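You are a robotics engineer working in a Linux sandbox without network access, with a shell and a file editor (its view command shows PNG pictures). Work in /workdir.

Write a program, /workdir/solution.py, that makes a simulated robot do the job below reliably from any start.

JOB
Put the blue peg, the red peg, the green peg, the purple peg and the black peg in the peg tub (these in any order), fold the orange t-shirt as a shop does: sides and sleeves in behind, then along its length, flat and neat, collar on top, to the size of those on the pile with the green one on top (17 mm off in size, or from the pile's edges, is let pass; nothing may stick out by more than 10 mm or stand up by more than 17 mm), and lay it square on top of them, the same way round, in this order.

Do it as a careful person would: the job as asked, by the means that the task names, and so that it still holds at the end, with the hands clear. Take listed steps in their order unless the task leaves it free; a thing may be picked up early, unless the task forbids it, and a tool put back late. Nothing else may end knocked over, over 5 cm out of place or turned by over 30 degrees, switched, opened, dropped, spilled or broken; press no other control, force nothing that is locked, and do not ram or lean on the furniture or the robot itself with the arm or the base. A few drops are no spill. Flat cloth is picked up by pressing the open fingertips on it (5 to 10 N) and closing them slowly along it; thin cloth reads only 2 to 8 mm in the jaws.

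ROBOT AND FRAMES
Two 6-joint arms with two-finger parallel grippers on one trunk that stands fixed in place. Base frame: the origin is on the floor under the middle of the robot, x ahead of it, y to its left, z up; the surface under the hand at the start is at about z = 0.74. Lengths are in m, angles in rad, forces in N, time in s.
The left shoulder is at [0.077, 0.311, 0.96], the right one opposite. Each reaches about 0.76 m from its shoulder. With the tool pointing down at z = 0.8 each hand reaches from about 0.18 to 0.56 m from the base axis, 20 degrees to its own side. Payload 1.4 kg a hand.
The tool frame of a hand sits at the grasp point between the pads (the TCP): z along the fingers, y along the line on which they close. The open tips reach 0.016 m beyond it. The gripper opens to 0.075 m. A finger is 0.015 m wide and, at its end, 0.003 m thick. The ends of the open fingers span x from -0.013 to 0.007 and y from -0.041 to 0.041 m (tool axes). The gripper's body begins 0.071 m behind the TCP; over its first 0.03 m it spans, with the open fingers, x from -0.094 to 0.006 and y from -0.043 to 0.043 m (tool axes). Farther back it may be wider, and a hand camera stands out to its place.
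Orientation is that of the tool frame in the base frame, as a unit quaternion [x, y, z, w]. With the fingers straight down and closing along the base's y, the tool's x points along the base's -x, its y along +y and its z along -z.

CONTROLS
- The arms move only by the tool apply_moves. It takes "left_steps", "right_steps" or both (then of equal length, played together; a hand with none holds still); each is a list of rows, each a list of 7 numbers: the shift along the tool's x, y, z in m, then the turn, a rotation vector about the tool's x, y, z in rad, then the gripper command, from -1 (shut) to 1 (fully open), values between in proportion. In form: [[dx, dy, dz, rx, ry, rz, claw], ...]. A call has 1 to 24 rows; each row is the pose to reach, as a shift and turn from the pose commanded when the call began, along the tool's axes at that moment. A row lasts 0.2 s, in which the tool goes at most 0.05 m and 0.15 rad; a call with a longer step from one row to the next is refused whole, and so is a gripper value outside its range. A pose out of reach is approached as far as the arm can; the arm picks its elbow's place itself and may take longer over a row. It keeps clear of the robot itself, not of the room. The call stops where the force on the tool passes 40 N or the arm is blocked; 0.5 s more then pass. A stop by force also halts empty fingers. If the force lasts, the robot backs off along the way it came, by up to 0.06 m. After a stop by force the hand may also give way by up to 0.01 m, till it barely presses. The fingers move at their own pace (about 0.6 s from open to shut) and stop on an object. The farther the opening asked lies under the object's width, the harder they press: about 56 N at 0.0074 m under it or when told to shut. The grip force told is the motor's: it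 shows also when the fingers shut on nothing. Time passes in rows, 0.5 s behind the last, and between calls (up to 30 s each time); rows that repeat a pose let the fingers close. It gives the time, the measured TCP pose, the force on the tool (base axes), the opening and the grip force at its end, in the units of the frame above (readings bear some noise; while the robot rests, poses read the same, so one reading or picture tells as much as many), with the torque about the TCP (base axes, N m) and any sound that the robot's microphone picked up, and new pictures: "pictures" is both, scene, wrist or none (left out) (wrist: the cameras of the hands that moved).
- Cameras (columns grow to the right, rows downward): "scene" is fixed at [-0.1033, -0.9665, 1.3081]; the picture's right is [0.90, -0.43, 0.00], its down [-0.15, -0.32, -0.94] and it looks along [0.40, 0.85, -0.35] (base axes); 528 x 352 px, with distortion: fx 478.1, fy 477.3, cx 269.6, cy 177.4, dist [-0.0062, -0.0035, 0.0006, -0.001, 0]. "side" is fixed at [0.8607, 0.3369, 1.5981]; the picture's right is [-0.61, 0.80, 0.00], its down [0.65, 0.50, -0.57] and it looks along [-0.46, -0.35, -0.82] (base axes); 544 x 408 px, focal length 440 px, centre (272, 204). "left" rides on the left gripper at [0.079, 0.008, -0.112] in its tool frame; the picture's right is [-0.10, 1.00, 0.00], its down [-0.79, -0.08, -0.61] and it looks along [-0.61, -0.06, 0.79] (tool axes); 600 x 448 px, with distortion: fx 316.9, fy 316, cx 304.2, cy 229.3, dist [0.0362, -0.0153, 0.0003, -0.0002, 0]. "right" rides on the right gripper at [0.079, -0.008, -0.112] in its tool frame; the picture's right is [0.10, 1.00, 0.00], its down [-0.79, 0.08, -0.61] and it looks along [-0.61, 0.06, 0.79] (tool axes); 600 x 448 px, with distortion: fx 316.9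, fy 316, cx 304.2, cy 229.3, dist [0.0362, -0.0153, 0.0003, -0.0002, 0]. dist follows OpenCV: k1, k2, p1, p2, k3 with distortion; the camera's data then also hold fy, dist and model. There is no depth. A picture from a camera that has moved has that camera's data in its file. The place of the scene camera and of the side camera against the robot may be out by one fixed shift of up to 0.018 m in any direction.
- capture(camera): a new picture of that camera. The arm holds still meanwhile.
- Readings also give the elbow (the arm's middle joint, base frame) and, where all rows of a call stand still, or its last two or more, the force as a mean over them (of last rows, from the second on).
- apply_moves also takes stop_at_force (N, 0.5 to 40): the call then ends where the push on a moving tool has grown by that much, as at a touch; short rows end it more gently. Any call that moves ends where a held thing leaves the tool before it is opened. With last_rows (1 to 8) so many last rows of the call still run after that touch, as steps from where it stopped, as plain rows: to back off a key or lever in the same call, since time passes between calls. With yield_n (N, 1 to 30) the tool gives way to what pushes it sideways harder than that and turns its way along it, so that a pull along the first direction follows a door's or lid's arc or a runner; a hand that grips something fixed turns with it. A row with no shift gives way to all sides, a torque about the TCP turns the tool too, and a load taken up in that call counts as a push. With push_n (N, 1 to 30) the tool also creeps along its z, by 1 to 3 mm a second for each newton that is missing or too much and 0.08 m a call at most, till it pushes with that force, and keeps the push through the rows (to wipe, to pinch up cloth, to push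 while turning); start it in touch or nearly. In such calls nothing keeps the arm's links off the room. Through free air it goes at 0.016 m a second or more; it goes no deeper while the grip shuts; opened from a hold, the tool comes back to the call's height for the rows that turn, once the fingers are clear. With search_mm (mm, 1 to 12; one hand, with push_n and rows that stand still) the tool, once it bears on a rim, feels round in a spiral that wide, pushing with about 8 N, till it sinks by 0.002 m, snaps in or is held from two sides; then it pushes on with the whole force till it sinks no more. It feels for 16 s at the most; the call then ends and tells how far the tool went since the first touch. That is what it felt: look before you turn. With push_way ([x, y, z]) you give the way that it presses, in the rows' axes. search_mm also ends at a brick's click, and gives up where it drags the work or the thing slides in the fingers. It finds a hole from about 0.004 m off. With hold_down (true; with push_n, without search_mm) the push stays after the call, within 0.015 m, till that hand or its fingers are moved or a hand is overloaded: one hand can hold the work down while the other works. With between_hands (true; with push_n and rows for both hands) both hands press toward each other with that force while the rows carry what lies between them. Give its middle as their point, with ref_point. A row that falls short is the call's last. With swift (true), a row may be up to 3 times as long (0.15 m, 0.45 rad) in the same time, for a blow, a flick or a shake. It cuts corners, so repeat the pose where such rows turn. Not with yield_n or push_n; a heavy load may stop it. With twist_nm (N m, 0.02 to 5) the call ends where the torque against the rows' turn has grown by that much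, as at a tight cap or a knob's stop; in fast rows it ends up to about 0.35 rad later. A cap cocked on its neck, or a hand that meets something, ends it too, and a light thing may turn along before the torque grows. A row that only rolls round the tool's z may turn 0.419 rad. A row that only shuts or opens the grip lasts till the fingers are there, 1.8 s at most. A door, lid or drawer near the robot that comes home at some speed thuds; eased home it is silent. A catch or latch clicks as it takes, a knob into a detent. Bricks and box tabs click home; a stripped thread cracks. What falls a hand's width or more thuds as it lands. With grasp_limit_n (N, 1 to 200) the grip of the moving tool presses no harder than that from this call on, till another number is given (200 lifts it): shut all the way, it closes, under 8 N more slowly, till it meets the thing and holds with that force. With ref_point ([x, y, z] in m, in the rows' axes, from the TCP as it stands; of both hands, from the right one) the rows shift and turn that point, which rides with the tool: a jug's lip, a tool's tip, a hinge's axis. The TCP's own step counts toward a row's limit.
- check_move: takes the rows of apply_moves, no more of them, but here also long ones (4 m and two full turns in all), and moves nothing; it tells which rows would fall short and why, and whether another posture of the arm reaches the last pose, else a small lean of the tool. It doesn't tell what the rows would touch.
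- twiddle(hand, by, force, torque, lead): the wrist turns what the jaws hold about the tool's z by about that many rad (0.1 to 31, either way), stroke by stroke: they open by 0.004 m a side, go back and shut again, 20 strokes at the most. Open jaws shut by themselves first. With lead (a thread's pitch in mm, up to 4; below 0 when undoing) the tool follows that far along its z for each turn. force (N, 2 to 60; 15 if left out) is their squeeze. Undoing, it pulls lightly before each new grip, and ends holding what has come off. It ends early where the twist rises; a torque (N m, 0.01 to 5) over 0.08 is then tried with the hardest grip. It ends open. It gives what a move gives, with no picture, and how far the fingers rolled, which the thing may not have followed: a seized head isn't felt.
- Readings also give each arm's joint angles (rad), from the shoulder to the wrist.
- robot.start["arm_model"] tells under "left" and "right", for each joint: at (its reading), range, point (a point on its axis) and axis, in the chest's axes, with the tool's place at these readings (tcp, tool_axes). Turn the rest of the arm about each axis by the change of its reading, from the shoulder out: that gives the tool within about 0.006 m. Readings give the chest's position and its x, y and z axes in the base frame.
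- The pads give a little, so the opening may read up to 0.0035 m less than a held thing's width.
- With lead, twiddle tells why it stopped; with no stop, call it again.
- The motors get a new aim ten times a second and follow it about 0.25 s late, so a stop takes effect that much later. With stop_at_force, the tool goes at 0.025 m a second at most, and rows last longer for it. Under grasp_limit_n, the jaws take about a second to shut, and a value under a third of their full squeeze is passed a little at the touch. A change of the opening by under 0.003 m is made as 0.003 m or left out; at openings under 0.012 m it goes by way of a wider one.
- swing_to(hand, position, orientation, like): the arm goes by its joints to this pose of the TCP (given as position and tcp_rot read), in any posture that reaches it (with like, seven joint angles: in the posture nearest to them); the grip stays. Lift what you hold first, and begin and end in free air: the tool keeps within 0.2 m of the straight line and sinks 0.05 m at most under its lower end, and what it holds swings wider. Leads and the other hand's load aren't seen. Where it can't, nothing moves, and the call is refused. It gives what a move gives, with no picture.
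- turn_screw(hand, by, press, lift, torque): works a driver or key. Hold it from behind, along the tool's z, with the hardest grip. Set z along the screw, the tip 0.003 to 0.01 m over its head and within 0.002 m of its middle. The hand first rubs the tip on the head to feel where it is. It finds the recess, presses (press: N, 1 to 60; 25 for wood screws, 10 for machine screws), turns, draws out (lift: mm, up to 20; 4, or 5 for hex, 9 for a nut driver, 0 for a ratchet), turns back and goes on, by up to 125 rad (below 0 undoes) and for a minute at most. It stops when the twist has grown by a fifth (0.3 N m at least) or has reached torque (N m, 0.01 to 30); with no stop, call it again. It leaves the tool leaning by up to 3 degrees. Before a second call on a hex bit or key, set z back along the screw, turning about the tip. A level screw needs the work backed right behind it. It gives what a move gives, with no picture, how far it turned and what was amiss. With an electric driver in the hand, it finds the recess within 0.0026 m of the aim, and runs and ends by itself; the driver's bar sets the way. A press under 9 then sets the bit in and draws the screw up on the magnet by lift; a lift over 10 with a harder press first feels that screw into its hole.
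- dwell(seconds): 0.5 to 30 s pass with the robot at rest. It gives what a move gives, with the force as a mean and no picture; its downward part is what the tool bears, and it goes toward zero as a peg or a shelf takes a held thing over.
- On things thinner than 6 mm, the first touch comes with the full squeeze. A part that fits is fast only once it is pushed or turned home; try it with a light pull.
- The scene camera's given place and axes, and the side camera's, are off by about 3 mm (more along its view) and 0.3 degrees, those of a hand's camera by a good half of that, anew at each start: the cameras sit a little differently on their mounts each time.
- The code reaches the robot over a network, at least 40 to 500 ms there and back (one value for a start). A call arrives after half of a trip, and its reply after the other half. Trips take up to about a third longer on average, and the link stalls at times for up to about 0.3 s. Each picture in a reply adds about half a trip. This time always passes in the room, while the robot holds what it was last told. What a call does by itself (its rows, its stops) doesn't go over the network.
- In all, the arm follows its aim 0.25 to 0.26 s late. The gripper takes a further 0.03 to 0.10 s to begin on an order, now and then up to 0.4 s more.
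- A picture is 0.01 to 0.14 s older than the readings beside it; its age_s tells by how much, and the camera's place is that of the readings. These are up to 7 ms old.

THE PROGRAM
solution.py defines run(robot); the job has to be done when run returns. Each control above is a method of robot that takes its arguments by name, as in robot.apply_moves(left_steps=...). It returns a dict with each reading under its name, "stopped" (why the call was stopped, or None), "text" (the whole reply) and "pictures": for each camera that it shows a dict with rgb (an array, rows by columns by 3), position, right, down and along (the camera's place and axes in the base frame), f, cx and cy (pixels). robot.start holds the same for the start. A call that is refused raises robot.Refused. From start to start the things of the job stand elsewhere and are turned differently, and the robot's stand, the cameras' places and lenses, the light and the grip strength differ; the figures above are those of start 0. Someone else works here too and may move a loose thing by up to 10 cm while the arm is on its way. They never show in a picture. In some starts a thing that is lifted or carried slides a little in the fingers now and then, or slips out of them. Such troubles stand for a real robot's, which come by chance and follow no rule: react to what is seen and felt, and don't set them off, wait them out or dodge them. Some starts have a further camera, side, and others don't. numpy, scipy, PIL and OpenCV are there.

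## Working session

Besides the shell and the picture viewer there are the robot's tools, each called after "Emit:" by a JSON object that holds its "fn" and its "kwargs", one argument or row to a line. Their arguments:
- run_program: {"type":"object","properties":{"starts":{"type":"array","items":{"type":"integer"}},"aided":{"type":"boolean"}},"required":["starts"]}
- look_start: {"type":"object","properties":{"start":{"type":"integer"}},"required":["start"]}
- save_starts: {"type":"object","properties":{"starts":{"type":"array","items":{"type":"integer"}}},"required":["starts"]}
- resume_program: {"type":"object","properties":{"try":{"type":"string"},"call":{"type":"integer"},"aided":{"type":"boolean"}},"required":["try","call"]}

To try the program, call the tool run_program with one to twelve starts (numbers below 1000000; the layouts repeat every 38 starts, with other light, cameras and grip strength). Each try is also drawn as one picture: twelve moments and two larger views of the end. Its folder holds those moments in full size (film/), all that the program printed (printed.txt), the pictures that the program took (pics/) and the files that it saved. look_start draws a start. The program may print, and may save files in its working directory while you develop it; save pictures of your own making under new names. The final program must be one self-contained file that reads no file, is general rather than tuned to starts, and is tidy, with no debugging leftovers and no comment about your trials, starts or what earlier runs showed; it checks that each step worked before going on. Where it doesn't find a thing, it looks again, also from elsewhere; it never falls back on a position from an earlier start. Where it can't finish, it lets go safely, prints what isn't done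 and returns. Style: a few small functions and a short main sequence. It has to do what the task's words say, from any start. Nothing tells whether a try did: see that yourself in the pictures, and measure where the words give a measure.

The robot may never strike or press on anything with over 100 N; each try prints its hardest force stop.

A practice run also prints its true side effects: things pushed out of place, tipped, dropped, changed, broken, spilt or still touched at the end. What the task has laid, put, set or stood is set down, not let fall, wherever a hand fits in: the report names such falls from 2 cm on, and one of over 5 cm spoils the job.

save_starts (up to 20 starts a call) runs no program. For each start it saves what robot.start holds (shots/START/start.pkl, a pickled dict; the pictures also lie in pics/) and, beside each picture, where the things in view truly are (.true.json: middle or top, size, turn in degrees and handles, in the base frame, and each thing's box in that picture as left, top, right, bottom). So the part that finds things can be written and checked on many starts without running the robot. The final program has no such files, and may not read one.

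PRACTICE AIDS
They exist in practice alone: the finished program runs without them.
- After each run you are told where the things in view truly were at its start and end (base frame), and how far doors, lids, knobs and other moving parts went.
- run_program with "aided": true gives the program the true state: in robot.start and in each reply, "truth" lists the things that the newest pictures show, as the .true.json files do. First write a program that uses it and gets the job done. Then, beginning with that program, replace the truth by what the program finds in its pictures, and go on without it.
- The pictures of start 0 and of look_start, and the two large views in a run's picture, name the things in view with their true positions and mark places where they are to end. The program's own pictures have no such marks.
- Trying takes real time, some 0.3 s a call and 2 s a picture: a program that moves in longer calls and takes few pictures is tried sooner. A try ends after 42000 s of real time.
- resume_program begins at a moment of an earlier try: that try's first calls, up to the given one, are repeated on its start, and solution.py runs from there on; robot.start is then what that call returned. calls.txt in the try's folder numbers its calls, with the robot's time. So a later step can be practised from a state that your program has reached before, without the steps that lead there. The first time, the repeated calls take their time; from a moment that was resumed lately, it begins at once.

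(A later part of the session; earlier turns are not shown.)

Emit:
{"fn": "run_program", "kwargs": {
  "starts": [6,13,26,16,22,12,27,10,9,34,24,17],
  "aided": true
}}

```text
start 6: the program ran to its end; ended at 76 s after 47 calls; force stops 0; side effects: none; picture: runs/007_start6/film.png
truly, at the start (base frame, m): blue peg middle [0.321, 0.248, 0.748], turned -122.0 degrees; peg tub top [0.539, 0.09, 0.744], turned 144.0 degrees; red peg middle [0.284, 0.149, 0.748], turned -12.0 degrees; green peg middle [0.29, 0.002, 0.748], turned 25.0 degrees; purple peg middle [0.288, 0.081, 0.748], turned 8.0 degrees; black peg middle [0.382, 0.119, 0.748], turned -9.0 degrees; orange t-shirt middle [0.429, -0.283, 0.742], its own corners (two of the hem, then the upper outer ends) [[0.195, -0.446, 0.742], [0.2, -0.113, 0.742], [0.548, -0.033, 0.743], [0.539, -0.538, 0.743]], the middle of its top edge [0.632, -0.287, 0.742], 100% lying open; peg tub middle [0.539, 0.09, 0.77], turned -126.0 degrees
truly, at the end (base frame, m): blue peg middle [0.321, 0.248, 0.748], turned -122.0 degrees; peg tub top [0.539, 0.09, 0.744], turned 144.0 degrees; red peg middle [0.284, 0.149, 0.748], turned -12.0 degrees; green peg middle [0.29, 0.002, 0.748], turned 25.0 degrees; purple peg middle [0.288, 0.081, 0.748], turned 8.0 degrees; black peg middle [0.382, 0.119, 0.748], turned -9.0 degrees; orange t-shirt middle [0.429, -0.283, 0.742], its own corners (two of the hem, then the upper outer ends) [[0.195, -0.446, 0.742], [0.2, -0.113, 0.742], [0.548, -0.033, 0.743], [0.539, -0.538, 0.743]], the middle of its top edge [0.632, -0.287, 0.742], 100% lying open; folded cream t-shirt middle [0.495, -0.682, 0.75], turned -113.0 degrees; folded green t-shirt middle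 [0.497, -0.689, 0.771], turned -110.0 degrees
^^^^^^^^^^^^^^^^^^^^^^^^^^^
  File "solution.py", line 624, in fold_corner
    raise Failed("a corner of the shirt could not be pinched")
<run_path>.Failed: a corner of the shirt could not be pinched

start 13: the program ran to its end; ended at 144 s after 106 calls; force stops 0; side effects: none; picture: runs/007_start13/film.png
truly, at the start (base frame, m): blue peg middle [0.235, 0.203, 0.748], turned 2.0 degrees; peg tub top [0.478, 0.123, 0.744], turned -149.0 degrees; red peg middle [0.24, 0.087, 0.748], turned 3.0 degrees; green peg middle [0.221, -0.063, 0.748], turned 41.0 degrees; purple peg middle [0.267, 0.147, 0.748], turned -14.0 degrees; black peg middle [0.423, 0.0, 0.748], turned -3.0 degrees; orange t-shirt middle [0.437, -0.267, 0.742], its own corners (two of the hem, then the upper outer ends) [[0.21, -0.44, 0.742], [0.201, -0.107, 0.742], [0.544, -0.012, 0.743], [0.559, -0.516, 0.743]], the middle of its top edge [0.64, -0.261, 0.742], 100% lying open; peg tub middle [0.478, 0.123, 0.77], turned -59.0 degrees
truly, at the end (base frame, m): blue peg middle [0.235, 0.203, 0.748], turned 2.0 degrees; peg tub top [0.478, 0.123, 0.744], turned -149.0 degrees; red peg middle [0.24, 0.087, 0.748], turned 3.0 degrees; green peg middle [0.221, -0.063, 0.748], turned 41.0 degrees; purple peg middle [0.267, 0.147, 0.748], turned -14.0 degrees; black peg middle [0.423, 0.0, 0.748], turned -3.0 degrees; orange t-shirt middle [0.414, -0.272, 0.749], its own corners (two of the hem, then the upper outer ends) [[0.192, -0.284, 0.748], [0.197, -0.26, 0.754], [0.504, -0.331, 0.771], [0.521, -0.217, 0.757]], the middle of its top edge [0.61, -0.249, 0.742], 43% lying open; peg tub middle [0.478, 0.123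, 0.77], turned -59.0 degrees
(rig, strip)
                   ~~~~~~~~~~~^^^^^^^^^^^^
  File "solution.py", line 678, in fold_length
    raise Failed("the hem could not be pinched")
<run_path>.Failed: the hem could not be pinched

start 26: the program ran to its end; ended at 89 s after 41 calls; force stops 1, the hardest at 98 N; side effects: none; picture: runs/007_start26/film.png
truly, at the start (base frame, m): blue peg middle [0.311, 0.212, 0.748], turned 13.0 degrees; peg tub top [0.541, 0.076, 0.744], turned 152.0 degrees; red peg middle [0.362, 0.014, 0.748], turned 2.0 degrees; green peg middle [0.256, -0.035, 0.748], turned 178.0 degrees; purple peg middle [0.324, 0.142, 0.748], turned 18.0 degrees; black peg middle [0.279, 0.072, 0.748], turned -1.0 degrees; orange t-shirt middle [0.445, -0.3, 0.742], its own corners (two of the hem, then the upper outer ends) [[0.214, -0.467, 0.742], [0.213, -0.134, 0.742], [0.559, -0.048, 0.743], [0.558, -0.552, 0.742]], the middle of its top edge [0.648, -0.3, 0.742], 100% lying open; peg tub middle [0.541, 0.076, 0.77], turned -118.0 degrees
truly, at the end (base frame, m): blue peg middle [0.311, 0.212, 0.748], turned 13.0 degrees; peg tub top [0.541, 0.076, 0.744], turned 152.0 degrees; red peg middle [0.362, 0.014, 0.748], turned 2.0 degrees; green peg middle [0.256, -0.035, 0.748], turned 178.0 degrees; purple peg middle [0.324, 0.142, 0.748], turned 18.0 degrees; black peg middle [0.279, 0.072, 0.748], turned -1.0 degrees; orange t-shirt middle [0.431, -0.29, 0.744], its own corners (two of the hem, then the upper outer ends) [[0.209, -0.326, 0.75], [0.209, -0.126, 0.742], [0.558, -0.053, 0.742], [0.496, -0.529, 0.742]], the middle of its top edge [0.636, -0.309, 0.742], 92% lying open; folded cream t-shirt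 middle [0.473, -0.745, 0.75], turned -103.0 degrees; folded green t-shirt middle [0.475, -0.744, 0.771], turned -100.0 degrees
^^^^^^^^^^^^^^^^^^^^^^^^^^^^^^^^^^^^^^^^^^
  File "solution.py", line 261, in go
    raise Failed(f"the {arm.name} arm was stopped on its way")
<run_path>.Failed: the right arm was stopped on its way

start 16: the program ran to its end; ended at 78 s after 48 calls; force stops 0; side effects: none; picture: runs/007_start16/film.png
truly, at the start (base frame, m): blue peg middle [0.271, 0.24, 0.748], turned -169.0 degrees; peg tub top [0.614, 0.169, 0.744], turned -170.0 degrees; red peg middle [0.249, 0.157, 0.748], turned -14.0 degrees; green peg middle [0.394, 0.05, 0.748], turned 29.0 degrees; purple peg middle [0.398, 0.193, 0.748], turned 12.0 degrees; black peg middle [0.297, 0.007, 0.748], turned 15.0 degrees; orange t-shirt middle [0.443, -0.226, 0.742], its own corners (two of the hem, then the upper outer ends) [[0.227, -0.413, 0.742], [0.198, -0.081, 0.742], [0.535, 0.035, 0.743], [0.579, -0.468, 0.743]], the middle of its top edge [0.645, -0.209, 0.742], 100% lying open; peg tub middle [0.614, 0.169, 0.77], turned -80.0 degrees
truly, at the end (base frame, m): blue peg middle [0.271, 0.24, 0.748], turned -169.0 degrees; peg tub top [0.614, 0.169, 0.744], turned -170.0 degrees; red peg middle [0.249, 0.157, 0.748], turned -14.0 degrees; green peg middle [0.394, 0.05, 0.748], turned 29.0 degrees; purple peg middle [0.398, 0.193, 0.748], turned 12.0 degrees; black peg middle [0.297, 0.007, 0.748], turned 15.0 degrees; orange t-shirt middle [0.443, -0.226, 0.742], its own corners (two of the hem, then the upper outer ends) [[0.227, -0.413, 0.742], [0.198, -0.081, 0.742], [0.535, 0.035, 0.743], [0.579, -0.468, 0.743]], the middle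 of its top edge [0.645, -0.209, 0.742], 100% lying open; folded cream t-shirt middle [0.391, -0.67, 0.75], turned -64.0 degrees; folded green t-shirt middle [0.395, -0.669, 0.771], turned -62.0 degrees
^^^^^^^^^^^^^^^^^^^^^^^^^^^
  File "solution.py", line 624, in fold_corner
    raise Failed("a corner of the shirt could not be pinched")
<run_path>.Failed: a corner of the shirt could not be pinched

start 22: the program ran to its end; ended at 31 s after 22 calls; force stops 0; side effects: none; picture: runs/007_start22/film.png
truly, at the start (base frame, m): blue peg middle [0.221, 0.232, 0.748], turned -13.0 degrees; peg tub top [0.52, 0.131, 0.744], turned -167.0 degrees; red peg middle [0.209, 0.156, 0.748], turned -9.0 degrees; green peg middle [0.229, 0.041, 0.748], turned 24.0 degrees; purple peg middle [0.322, 0.238, 0.748], turned -48.0 degrees; black peg middle [0.337, 0.006, 0.748], turned 16.0 degrees; orange t-shirt middle [0.419, -0.206, 0.742], its own corners (two of the hem, then the upper outer ends) [[0.185, -0.369, 0.742], [0.191, -0.036, 0.742], [0.538, 0.044, 0.743], [0.53, -0.46, 0.743]], the middle of its top edge [0.622, -0.21, 0.742], 100% lying open; peg tub middle [0.52, 0.131, 0.77], turned -77.0 degrees
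truly, at the end (base frame, m): blue peg middle [0.221, 0.232, 0.748], turned -13.0 degrees; peg tub top [0.52, 0.131, 0.744], turned -167.0 degrees; red peg middle [0.209, 0.156, 0.748], turned -9.0 degrees; green peg middle [0.229, 0.041, 0.748], turned 24.0 degrees; purple peg middle [0.322, 0.238, 0.748], turned -48.0 degrees; black peg middle [0.337, 0.006, 0.748], turned 16.0 degrees; orange t-shirt middle [0.419, -0.206, 0.742], its own corners (two of the hem, then the upper outer ends) [[0.185, -0.369, 0.742], [0.191, -0.036, 0.742], [0.538, 0.044, 0.743], [0.53, -0.46, 0.743]], the middle of its top edge [0.622, -0.21, 0.742], 100% lying open; peg tub middle [0.52, 0.131, 0.77], turned -77.0 degrees
  ~~~~~~~~~^^^^^^^^^^^^
  File "solution.py", line 526, in find_pile
    raise Failed("the pile with the green t-shirt was not found")
<run_path>.Failed: the pile with the green t-shirt was not found

start 12: the program ran to its end; ended at 118 s after 68 calls; force stops 0; side effects: wj tee is still touched; picture: runs/007_start12/film.png
truly, at the start (base frame, m): blue peg middle [0.357, 0.336, 0.748], turned 22.0 degrees; peg tub top [0.532, 0.241, 0.744], turned 147.0 degrees; red peg middle [0.21, 0.245, 0.748], turned -4.0 degrees; green peg middle [0.266, 0.101, 0.748], turned -43.0 degrees; purple peg middle [0.34, 0.251, 0.748], turned -2.0 degrees; black peg middle [0.374, 0.099, 0.748], turned -20.0 degrees; orange t-shirt middle [0.41, -0.199, 0.742], its own corners (two of the hem, then the upper outer ends) [[0.177, -0.364, 0.742], [0.18, -0.031, 0.742], [0.527, 0.052, 0.743], [0.523, -0.453, 0.743]], the middle of its top edge [0.613, -0.201, 0.742], 100% lying open; peg tub middle [0.532, 0.241, 0.77], turned -123.0 degrees
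truly, at the end (base frame, m): blue peg middle [0.357, 0.336, 0.748], turned 22.0 degrees; peg tub top [0.532, 0.241, 0.744], turned 147.0 degrees; red peg middle [0.21, 0.245, 0.748], turned -4.0 degrees; green peg middle [0.266, 0.101, 0.748], turned -43.0 degrees; purple peg middle [0.34, 0.251, 0.748], turned -2.0 degrees; black peg middle [0.374, 0.099, 0.748], turned -20.0 degrees; orange t-shirt middle [0.394, -0.162, 0.745], its own corners (two of the hem, then the upper outer ends) [[0.18, -0.191, 0.756], [0.17, -0.05, 0.742], [0.515, 0.045, 0.742], [0.512, -0.135, 0.761]], the middle of its top edge [0.591, -0.211, 0.742], 72% lying open; peg tub middle [0.532, 0.241, 0.77], turned -123.0 degrees
irt[2], side * rad(P["lay"]))
  File "solution.py", line 535, in upright
    raise Failed(f"the place {np.round(p[:2], 2)} is out of reach")
<run_path>.Failed: the place [ 0.19 -0.15] is out of reach

start 27: the program ran to its end; ended at 31 s after 22 calls; force stops 0; side effects: none; picture: runs/007_start27/film.png
truly, at the start (base frame, m): blue peg middle [0.205, 0.288, 0.748], turned 33.0 degrees; peg tub top [0.512, 0.18, 0.744], turned 172.0 degrees; red peg middle [0.245, 0.086, 0.748], turned -14.0 degrees; green peg middle [0.207, 0.153, 0.748], turned -22.0 degrees; purple peg middle [0.345, 0.286, 0.748], turned -13.0 degrees; black peg middle [0.342, 0.183, 0.748], turned -9.0 degrees; orange t-shirt middle [0.413, -0.2, 0.742], its own corners (two of the hem, then the upper outer ends) [[0.183, -0.369, 0.742], [0.18, -0.036, 0.742], [0.525, 0.053, 0.743], [0.53, -0.451, 0.743]], the middle of its top edge [0.616, -0.198, 0.742], 100% lying open; peg tub middle [0.512, 0.18, 0.77], turned -98.0 degrees
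truly, at the end (base frame, m): blue peg middle [0.205, 0.288, 0.748], turned 33.0 degrees; peg tub top [0.512, 0.18, 0.744], turned 172.0 degrees; red peg middle [0.245, 0.086, 0.748], turned -14.0 degrees; green peg middle [0.207, 0.153, 0.748], turned -22.0 degrees; purple peg middle [0.345, 0.286, 0.748], turned -13.0 degrees; black peg middle [0.342, 0.183, 0.748], turned -9.0 degrees; orange t-shirt middle [0.413, -0.2, 0.742], its own corners (two of the hem, then the upper outer ends) [[0.183, -0.369, 0.742], [0.18, -0.036, 0.742], [0.525, 0.053, 0.743], [0.53, -0.451, 0.743]], the middle of its top edge [0.616, -0.198, 0.742], 100% lying open; peg tub middle [0.512, 0.18, 0.77], turned -98.0 degrees
  ~~~~~~~~~^^^^^^^^^^^^
  File "solution.py", line 526, in find_pile
    raise Failed("the pile with the green t-shirt was not found")
<run_path>.Failed: the pile with the green t-shirt was not found

start 10: the program ran to its end; ended at 174 s after 122 calls; force stops 1, the hardest at 40 N; side effects: none; picture: runs/007_start10/film.png
truly, at the start (base frame, m): blue peg middle [0.351, 0.228, 0.748], turned 9.0 degrees; peg tub top [0.65, 0.173, 0.744], turned 169.0 degrees; red peg middle [0.332, 0.151, 0.748], turned -24.0 degrees; green peg middle [0.396, -0.013, 0.748], turned -23.0 degrees; purple peg middle [0.476, 0.243, 0.748], turned 114.0 degrees; black peg middle [0.488, 0.078, 0.748], turned -21.0 degrees; orange t-shirt middle [0.494, -0.251, 0.742], its own corners (two of the hem, then the upper outer ends) [[0.263, -0.419, 0.742], [0.262, -0.086, 0.742], [0.608, 0.002, 0.743], [0.61, -0.503, 0.743]], the middle of its top edge [0.697, -0.25, 0.742], 100% lying open; peg tub middle [0.65, 0.173, 0.77], turned -101.0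 degrees
truly, at the end (base frame, m): blue peg middle [0.351, 0.228, 0.748], turned 9.0 degrees; peg tub top [0.65, 0.173, 0.744], turned 169.0 degrees; red peg middle [0.332, 0.151, 0.748], turned -24.0 degrees; green peg middle [0.396, -0.013, 0.748], turned -23.0 degrees; purple peg middle [0.476, 0.243, 0.748], turned 114.0 degrees; black peg middle [0.488, 0.078, 0.748], turned -21.0 degrees; orange t-shirt middle [0.458, -0.607, 0.8], its own corners (two of the hem, then the upper outer ends) [[0.514, -0.495, 0.785], [0.571, -0.583, 0.782], [0.48, -0.528, 0.805], [0.527, -0.61, 0.799]], the middle of its top edge [0.525, -0.554, 0.799], 25% lying open; folded green t-shirt middle [0.453, -0.612, 0.771], turned -66.0 degrees; folded cream t-shirt middle [0.451, -0.61, 0.75], turned -69.0 degrees

start 9: the program ran to its end; ended at 228 s after 136 calls; force stops 0; side effects: none; picture: runs/007_start9/film.png
truly, at the start (base frame, m): blue peg middle [0.367, 0.115, 0.748], turned 11.0 degrees; red peg middle [0.354, 0.045, 0.748], turned -2.0 degrees; green peg middle [0.368, -0.043, 0.748], turned -15.0 degrees; purple peg middle [0.51, 0.109, 0.748], turned 6.0 degrees; black peg middle [0.53, -0.066, 0.748], turned 7.0 degrees; orange t-shirt middle [0.616, -0.334, 0.742], its own corners (two of the hem, then the upper outer ends) [[0.381, -0.496, 0.742], [0.388, -0.163, 0.742], [0.736, -0.085, 0.743], [0.725, -0.589, 0.743]], the middle of its top edge [0.819, -0.339, 0.742], 100% lying open
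truly, at the end (base frame, m): blue peg middle [0.367, 0.115, 0.748], turned 11.0 degrees; red peg middle [0.354, 0.045, 0.748], turned -2.0 degrees; green peg middle [0.368, -0.043, 0.748], turned -15.0 degrees; purple peg middle [0.51, 0.109, 0.748], turned 6.0 degrees; black peg middle [0.528, -0.07, 0.748], turned -2.0 degrees; orange t-shirt middle [0.598, -0.318, 0.753], its own corners (two of the hem, then the upper outer ends) [[0.71, -0.316, 0.745], [0.594, -0.328, 0.752], [0.622, -0.393, 0.762], [0.629, -0.248, 0.752]], the middle of its top edge [0.711, -0.316, 0.742], 24% lying open; peg tub middle [0.677, 0.026, 0.77], turned -119.0 degrees
n=np.pi / 2, tilt=P["ptilt"])
  File "solution.py", line 535, in upright
    raise Failed(f"the place {np.round(p[:2], 2)} is out of reach")
<run_path>.Failed: the place [ 0.62 -0.21] is out of reach

start 34: the program ran to its end; ended at 116 s after 53 calls; force stops 0; side effects: none; picture: runs/007_start34/film.png
truly, at the start (base frame, m): blue peg middle [0.392, 0.362, 0.748], turned 163.0 degrees; red peg middle [0.363, 0.239, 0.748], turned -3.0 degrees; green peg middle [0.424, 0.159, 0.748], turned -33.0 degrees; purple peg middle [0.52, 0.329, 0.748], turned 134.0 degrees; black peg middle [0.521, 0.174, 0.748], turned 23.0 degrees; orange t-shirt middle [0.585, -0.135, 0.742], its own corners (two of the hem, then the upper outer ends) [[0.342, -0.284, 0.742], [0.366, 0.048, 0.742], [0.718, 0.109, 0.743], [0.681, -0.395, 0.743]], the middle of its top edge [0.787, -0.15, 0.742], 100% lying open; peg tub middle [0.656, 0.251, 0.77], turned -74.0 degrees
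truly, at the end (base frame, m): blue peg middle [0.392, 0.362, 0.748], turned 163.0 degrees; peg tub top [0.656, 0.251, 0.744], turned -164.0 degrees; red peg middle [0.363, 0.239, 0.748], turned -3.0 degrees; green peg middle [0.424, 0.159, 0.748], turned -33.0 degrees; purple peg middle [0.52, 0.329, 0.748], turned 134.0 degrees; black peg middle [0.521, 0.174, 0.748], turned 23.0 degrees; orange t-shirt middle [0.522, -0.201, 0.744], its own corners (two of the hem, then the upper outer ends) [[0.299, -0.224, 0.764], [0.299, -0.042, 0.742], [0.648, 0.035, 0.742], [0.608, -0.419, 0.756]], the middle of its top edge [0.727, -0.221, 0.742], 89% lying open; folded green t-shirt middle [0.507, -0.5, 0.771], turned -94.0 degrees
g(shirt[2] + side * outward))
  File "solution.py", line 578, in outermost
    raise Failed("the shirt's edge is not where it should be")
<run_path>.Failed: the shirt's edge is not where it should be

start 24: the program ran to its end; ended at 212 s after 137 calls; force stops 0; side effects: none; picture: runs/007_start24/film.png
truly, at the start (base frame, m): blue peg middle [0.423, 0.27, 0.748], turned -20.0 degrees; peg tub top [0.707, 0.121, 0.744], turned 154.0 degrees; red peg middle [0.36, 0.149, 0.748], turned -1.0 degrees; green peg middle [0.41, -0.002, 0.748], turned 12.0 degrees; purple peg middle [0.406, 0.198, 0.748], turned 175.0 degrees; black peg middle [0.437, 0.092, 0.748], turned -7.0 degrees; orange t-shirt middle [0.609, -0.233, 0.742], its own corners (two of the hem, then the upper outer ends) [[0.388, -0.413, 0.742], [0.368, -0.081, 0.742], [0.708, 0.026, 0.743], [0.739, -0.478, 0.743]], the middle of its top edge [0.811, -0.221, 0.742], 100% lying open; peg tub middle [0.707, 0.121, 0.77], turned -116.0 degrees
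truly, at the end (base frame, m): blue peg middle [0.423, 0.27, 0.748], turned -20.0 degrees; peg tub top [0.707, 0.121, 0.744], turned 154.0 degrees; red peg middle [0.36, 0.149, 0.748], turned -1.0 degrees; green peg middle [0.41, -0.002, 0.748], turned 12.0 degrees; purple peg middle [0.406, 0.198, 0.748], turned 175.0 degrees; black peg middle [0.437, 0.092, 0.748], turned -7.0 degrees; orange t-shirt middle [0.587, -0.621, 0.804], its own corners (two of the hem, then the upper outer ends) [[0.667, -0.559, 0.783], [0.617, -0.62, 0.783], [0.642, -0.567, 0.806], [0.639, -0.673, 0.795]], the middle of its top edge [0.675, -0.627, 0.783], 23% lying open; folded green t-shirt middle [0.597, -0.636, 0.771], turned -93.0 degrees; folded cream t-shirt middle [0.595, -0.636, 0.75], turned -96.0 degrees

start 17: the program ran to its end; ended at 105 s after 61 calls; force stops 0; side effects: wj pile is still touched; picture: runs/007_start17/film.png
truly, at the start (base frame, m): blue peg middle [0.398, 0.118, 0.748], turned 21.0 degrees; peg tub top [0.694, 0.048, 0.744], turned -158.0 degrees; red peg middle [0.351, 0.048, 0.748], turned -147.0 degrees; green peg middle [0.392, -0.031, 0.748], turned 15.0 degrees; purple peg middle [0.552, 0.112, 0.748], turned 70.0 degrees; black peg middle [0.469, 0.04, 0.748], turned 13.0 degrees; orange t-shirt middle [0.539, -0.335, 0.742], its own corners (two of the hem, then the upper outer ends) [[0.32, -0.517, 0.742], [0.296, -0.185, 0.742], [0.636, -0.075, 0.743], [0.671, -0.578, 0.743]], the middle of its top edge [0.741, -0.32, 0.742], 100% lying open; peg tub middle [0.694, 0.048, 0.77], turned -68.0 degrees
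truly, at the end (base frame, m): blue peg middle [0.398, 0.118, 0.748], turned 21.0 degrees; peg tub top [0.694, 0.048, 0.744], turned -158.0 degrees; red peg middle [0.351, 0.048, 0.748], turned -147.0 degrees; green peg middle [0.392, -0.031, 0.748], turned 15.0 degrees; purple peg middle [0.552, 0.112, 0.748], turned 70.0 degrees; black peg middle [0.469, 0.04, 0.748], turned 13.0 degrees; orange t-shirt middle [0.524, -0.328, 0.744], its own corners (two of the hem, then the upper outer ends) [[0.307, -0.369, 0.757], [0.292, -0.186, 0.742], [0.636, -0.082, 0.742], [0.605, -0.565, 0.742]], the middle of its top edge [0.728, -0.333, 0.742], 91% lying open; folded green t-shirt middle [0.472, -0.662, 0.768], turned -102.0 degrees; folded cream t-shirt middle [0.474, -0.667, 0.75], turned -105.0 degrees
^^^^^^^^^^^^^^^^^^^^^^^^^^^
  File "solution.py", line 624, in fold_corner
    raise Failed("a corner of the shirt could not be pinched")
<run_path>.Failed: a corner of the shirt could not be pinched
```

```bash
cd /workdir; for s in 10 24; do echo == $s; cut -c1-200 runs/007_start$s/dev.txt; done; for s in 6 26 16 17; do echo == $s;  grep '^\[' runs/007_start$s/dev.txt | cut -c1-200; done
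```

```text
== 10
[  0.0|   0] {'gap': 0.04, 'out': 0.008, 'follow': 1.0, 'lgap': 0.05, 'ptilt': 45}
[ 24.4|  69] #14 found [ 0.2604 -0.2527 -0.0041] err 0.533 edge 0.025 offs [-0.1194  0.5826  0.5702  1.755   0.857  -1.6506] [ 0.0017  0.0004 -0.0011] [ 0.      0.     -0.0013]
[ 34.9|  98] #19 pile [ 0.4471 -0.6185  0.4315] [0.207  0.1735] first [ 0.4482 -0.6193  0.426 ] [0.2081 0.1747]
[ 52.8| 144] #29 pull [-0.  0.  0.] far 0.6171 0.6171
[ 54.8| 151] #31 corner off [ 0.0035 -0.0025]
[ 60.1| 177] #36 touch err [-2.   1.2 -1.7] tilt 4 Fz 7.3 open 0.04 grip 0.0
[ 62.2| 262] #38 shut err [0.4 3.1 0.3] tilt 4 Fz 2.9 open 0.0045 grip 14.1
[ 64.1| 326] #40 laid True err [-4.3  3.3 -1.5] tilt 14 Fz 1.8 open 0.0042 grip 13.6
[ 70.2| 390] #44 corner off [-0.0441  0.0242]
[ 73.7| 430] #47 touch err [-4.1  1.2 -1.9] tilt 20 Fz 5.0 open 0.04 grip 0.1
[ 75.8| 491] #49 shut err [-1.5 -6.6  1.7] tilt 21 Fz 2.9 open 0.0028 grip 5.3
[ 79.9| 621] #51 laid True err [10.3  4.  11.2] tilt 22 Fz 0.3 open 0.002 grip 58.3
[ 88.3| 688] #57 moved [-0.0057 -0.0024  0.0006]
[ 88.3| 688] #57 widths [0.0657 0.0728 0.0804 0.0838 0.0937] [0.1651 0.1654 0.1655 0.2373 0.1663] top 0.773
[ 92.1| 699] #59 corner off [0.0022 0.0005]
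[ 95.3| 722] #62 touch err [ 0.2 -1.7 -2.4] tilt 4 Fz 9.4 open 0.0398 grip 0.2
[ 97.4| 783] #64 shut err [ 1.7  4.9 -0.3] tilt 3 Fz 6.7 open 0.0039 grip 6.0
[ 99.3| 839] #66 laid True err [-6.  -3.4 -5.4] tilt 14 Fz 3.0 open 0.0025 grip 58.6
[105.5| 911] #70 corner off [-0.059  -0.0164]
[109.8| 951] #74 touch err [-2.6 -1.5 -1.1] tilt 30 Fz 8.3 open 0.0398 grip 0.0
[111.9|1003] #76 shut err [ 0.5 11.1  2.6] tilt 31 Fz 4.5 open 0.002 grip 59.1
[116.2|1147] #78 laid True err [-4.3  1.8 -4.5] tilt 17 Fz 0.0 open 0.0017 grip 59.3
[122.5|1198] #82 widths [0.0731 0.08   0.081  0.0786 0.0789] [0.0764 0.0844 0.0888 0.0932 0.1079] top 0.775
[130.6|1281] #89 touch err [-7.9 -3.  -2.5] tilt 3 Fz 7.1 open 0.0498 grip 0.3
[133.1|1334] #91 shut err [-9.4 -1.7 -0.2] tilt 3 Fz 7.7 open 0.0039 grip 59.1
[136.2|1409] #93 half True err [-187.4   -4.2   97.6] tilt 1 Fz -0.2 open 0.0039 grip 59.0
[139.1|1476] #95 laid True err [-11.1   2.8   6.8] tilt 13 Fz 0.4 open 0.0039 grip 58.9
[142.8|1541] #99 packet [ 0.5554 -0.2559  0.0155] [0.1974 0.1675] 0.0017 top 0.792
[151.9|1564] #106 touch err [-1.4 -3.2 -2.9] tilt 44 Fz 9.4 open 0.0596 grip 0.1
[153.0|1571] STOPPED 108 stopped in row 3 (right hand): the force on the tool passed its limit 
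[153.0|1571] #108 shut err [0. 0. 0.] tilt 44 Fz 7.0 open 0.0459 grip 0.0
[156.3|1639] #110 lifted True err [7.6 2.  2.5] tilt 28 Fz -2.3 open 0.0031 grip 59.7
[156.3|1641] #111 way 0.03 0 60
[163.4|1793] #113 over 0.03 True err [ 0.2 -0.3 -5.2] tilt 59 Fz 1.1 open 0.0028 grip 59.4
[163.4|1797] #114 end skew -0.0
[170.0|1966] #118 down True err [-1.1  4.  -4.1] tilt 55 Fz 0.2 open 0.0028 grip 59.3
[174.1|2017] #122 packet [ 0.4638 -0.6205  0.6378] [0.2063 0.1739] 0.0053 top 0.834
== 24
[  0.0|   0] {'follow': 1.0}
[ 25.4|  81] #14 found [ 0.3758 -0.2451  0.049 ] err 0.3281 edge 0.091 offs [-0.0865 -0.0473 -0.997  -0.9026  1.9137 -1.8666] [ 0.0025  0.0008 -0.0011] [-0.      0.      0.0006]
[ 35.1| 108] #19 pile [ 0.5843 -0.6371 -0.0311] [0.2071 0.1764] first [ 0.5841 -0.6395 -0.0359] [0.2069 0.1769]
[ 54.4| 162] #29 pull [-0.0779 -0.045   0.    ] far 0.7191 0.6307
[ 61.8| 197] #35 touch err [ 2.8 -1.7  0.3] tilt 1 Fz 7.7 open 0.075 grip 0.1
[ 76.7| 347] #42 pulled [ 0.3021 -0.2877  0.0491] top 0.752
[ 80.6| 358] #44 corner off [ 0.0023 -0.003 ]
[ 85.8| 388] #49 touch err [ 1.9 -0.1 -1. ] tilt 4 Fz 9.5 open 0.0281 grip 0.1
[ 87.8| 450] #51 shut err [ 2.5 -6.6  0.1] tilt 3 Fz 4.2 open 0.003 grip 13.1
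[ 90.1| 521] #53 laid True err [-0.7  3.  -3.9] tilt 14 Fz 2.7 open 0.0025 grip 10.8
[ 95.7| 585] #57 corner off [-0.0495  0.0279]
[101.2| 723] #62 touch err [ 1.4 -0.2  7. ] tilt 46 Fz 7.2 open 0.0283 grip 0.1
[103.2| 781] #64 shut err [ 3.7 -7.   8.2] tilt 47 Fz 3.1 open 0.0018 grip 59.2
[107.8| 902] #66 laid True err [-0.8  2.6  7.7] tilt 28 Fz 0.3 open 0.0016 grip 59.1
[116.4| 953] #72 moved [-0.0075 -0.0085  0.0044]
[116.4| 953] #72 widths [0.0927 0.09   0.089  0.088  0.0898] [0.1654 0.1577 0.1653 0.2369 0.1709] top 0.766
[120.1| 962] #74 corner off [0.0047 0.0033]
[125.4| 988] #79 touch err [ 0.3 -1.5 -1.7] tilt 4 Fz 9.6 open 0.0283 grip 0.0
[127.4|1043] #81 shut err [1.7 4.7 0.3] tilt 3 Fz 5.9 open 0.0023 grip 59.3
[129.7|1102] #83 laid True err [-1.7 -2.8 -4.8] tilt 14 Fz 1.8 open 0.0023 grip 58.7
[135.4|1159] #87 corner off [-0.0564 -0.0274]
[140.8|1247] #92 touch err [0.1 1.5 6.6] tilt 40 Fz 7.5 open 0.0281 grip 0.1
[142.9|1296] #94 shut err [3.9 7.9 8.7] tilt 42 Fz 2.5 open 0.0028 grip 6.3
[147.5|1386] #96 laid True err [ 0.5 -2.2 11.2] tilt 29 Fz 1.5 open 0.0028 grip 6.2
[154.4|1429] #100 widths [0.0954 0.0925 0.0895 0.0862 0.0836] [0.0918 0.0918 0.0908 0.0927 0.0912] top 0.768
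[163.3|1461] #107 touch err [-10.7  -0.6  -6.9] tilt 8 Fz 1.6 open 0.04 grip 0.0
[165.6|1516] #109 shut err [-7.5  0.5 -1.7] tilt 8 Fz 9.8 open 0.003 grip 15.2
[168.9|1586] #111 half True err [-188.9  -13.    97.5] tilt 1 Fz -1.8 open 0.0028 grip 13.5
[171.9|1650] #113 laid True err [ -9.6   1.6 -10.8] tilt 23 Fz 0.6 open 0.0028 grip 13.3
[176.0|1704] #117 packet [ 0.6267 -0.2681  0.0832] [0.2186 0.1955] 0.0016 top 0.786
[181.8|1732] #121 touch err [-3.  -0.2 -1.4] tilt 24 Fz 7.4 open 0.0598 grip 0.1
[184.7|1804] #123 shut err [-7.1  0.4  0.9] tilt 23 Fz 6.9 open 0.0039 grip 16.1
[188.6|1914] #125 lifted True err [-1.4  1.1  1.9] tilt 40 Fz -2.6 open 0.0039 grip 15.5
[188.6|1920] #126 way 0.03 0 85
[199.1|2168] #128 over 0.03 True err [-1.5 -3.2 11.1] tilt 86 Fz 0.6 open 0.0039 grip 15.6
[199.1|2173] #129 end skew -0.0
[206.0|2345] #133 down True err [1.5 0.4 1.8] tilt 55 Fz 2.4 open 0.0037 grip 14.9
[211.4|2407] #137 packet [ 0.5783 -0.6255  0.1662] [0.2137 0.1699] 0.0047 top 0.836
== 6
[  0.0|   0] {}
[ 25.6|  77] #14 found [ 0.1967 -0.2839 -0.0086] err 0.5038 edge 0.16 offs [ 0.143   1.0394  0.3085 -0.7108 -2.0737  5.3553] [ 0.0031  0.0024 -0.0014] [ 0.     -0.      0.0024]
[ 36.6| 110] #19 pile [ 0.4995 -0.6896 -0.3179] [0.2041 0.175 ] first [ 0.4983 -0.6929 -0.305 ] [0.2043 0.1728]
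[ 57.0| 166] #29 pull [-0.  0.  0.] far 0.5465 0.5465
[ 59.0| 173] #31 corner off [ 0.0323 -0.0472]
[ 63.9| 185] #35 touch err [ 3.3 -1.7  2.5] tilt 3 Fz 12.1 open 0.0281 grip 0.0
[ 66.1| 191] #37 shut err [  4.2 -12.9   2.2] tilt 1 Fz 11.6 open 0.0 grip 41.8
[ 68.4| 199] #40 corner off [ 0.0426 -0.05  ]
[ 73.6| 212] #44 touch err [ 2.1 -1.4  2.4] tilt 3 Fz 11.0 open 0.0277 grip 0.0
[ 75.8| 219] #46 shut err [  3.5 -12.    2.1] tilt 1 Fz 11.5 open 0.0 grip 45.8
[ 75.8| 220] Traceback (most recent call last):
== 26
[  0.0|   0] {'shut': 'ease', 'lpeak': 0.07}
[ 27.6|  83] #14 found [ 0.211  -0.3013 -0.0043] err 0.351 edge 0.16 offs [ 0.0034  0.6718 -0.743   3.8417  0.7193 -2.3234] [ 0.0015  0.     -0.0021] [0.     0.     0.0011]
[ 39.9| 114] #19 pile [ 0.4676 -0.745  -0.1543] [0.2053 0.1745] first [ 0.4671 -0.7498 -0.1564] [0.2064 0.1749]
[ 63.0| 177] #29 pull [-0.  0.  0.] far 0.5517 0.5517
[ 65.3| 184] #31 corner off [ 0.0046 -0.0013]
[ 69.9| 210] #34 touch err [-2.5  2.7 -0.2] tilt 4 Fz 10.9 open 0.0287 grip 0.1
[ 77.8| 490] #36 shut err [-3.4  9.2  1.4] tilt 5 Fz 11.9 open 0.0028 grip 9.2
[ 80.9| 590] #38 laid True err [-9.1  2.2 -2.4] tilt 18 Fz 2.6 open 0.0028 grip 7.4
[ 89.1| 685] STOPPED 41 stopped in row 22 (right hand): the force on the tool passed its limit
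[ 89.1| 685] e, HALF[3], rad(76), -0.003, P["tip_line"], P["tip_c"], 0.012 if side < 0 else 0.02)
== 16
[  0.0|   0] {'shut': 'limit', 'ptilt': 45, 'pgap': 0.05}
[ 26.2|  72] #14 found [ 0.2127 -0.2471  0.0726] err 0.6673 edge 0.079 offs [-0.1421  0.8859  0.2767  3.2214  2.0164 -0.1628] [ 0.0013 -0.0017 -0.0023] [ 0.      0.     -0.0018]
[ 38.4| 106] #19 pile [ 0.393  -0.6803  0.5135] [0.2085 0.1741] first [ 0.3966 -0.6773  0.5109] [0.1991 0.1751]
[ 58.8| 156] #29 pull [-0.  0.  0.] far 0.5756 0.5756
[ 60.9| 163] #31 corner off [ 0.0036 -0.0026]
[ 65.6| 175] #35 touch err [-2.7  1.1  8.3] tilt 4 Fz 2.3 open 0.0284 grip 0.1
[ 67.5| 194] #37 shut err [-2.2  1.3  8.9] tilt 4 Fz 1.2 open 0.0 grip 2.4
[ 70.0| 208] #40 corner off [ 0.0039 -0.0028]
[ 76.1| 223] #45 touch err [-5.6  2.8  8.8] tilt 5 Fz 2.2 open 0.0277 grip 0.1
[ 78.0| 245] #47 shut err [-5.8  3.4  8.2] tilt 5 Fz 1.8 open 0.0 grip 40.9
[ 78.0| 246] Traceback (most recent call last):
== 17
[  0.0|   0] {'shut': 'one', 'dip': 8}
[ 29.5|  90] #14 found [ 0.3043 -0.3527  0.064 ] err 0.5231 edge 0.019 offs [ 0.0116  1.0323 -0.4377  2.7325  1.0984  1.8976] [ 0.0041  0.0013 -0.0026] [ 0.      0.     -0.0001]
[ 40.4| 118] #19 pile [ 0.4871 -0.7052 -0.2209] [0.2061 0.1766] first [ 0.489  -0.7043 -0.2173] [0.2065 0.1769]
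[ 63.9| 181] #29 pull [-0.  0.  0.] far 0.6619 0.6619
[ 66.2| 189] #31 corner off [ 0.0026 -0.0023]
[ 72.0| 212] #35 touch err [ 0.1  0.3 -1.2] tilt 8 Fz 8.3 open 0.0281 grip 0.5
[ 74.0| 292] #37 shut err [ 1.8 -0.5 -0.3] tilt 8 Fz 9.6 open 0.002 grip 49.8
[ 77.1| 423] #39 laid True err [-5.6  4.  -2.5] tilt 13 Fz 3.1 open 0.002 grip 50.4
[ 83.6| 509] #43 corner off [-0.0622  0.0305]
[ 90.3| 541] #48 touch err [  5.1 -10.3  22.3] tilt 52 Fz 17.4 open 0.0281 grip 0.0
[ 92.3| 552] #50 shut err [ 5.  -9.9 22.8] tilt 51 Fz 19.7 open 0.0 grip 39.0
[ 96.0| 571] #53 corner off [-0.062   0.0307]
[102.7| 604] #58 touch err [  5.3 -11.4  22.4] tilt 52 Fz 18.0 open 0.0275 grip 0.0
[104.7| 616] #60 shut err [  5.7 -12.1  24.9] tilt 52 Fz 20.4 open 0.0 grip 38.9
[104.7| 618] Traceback (most recent call last):
```

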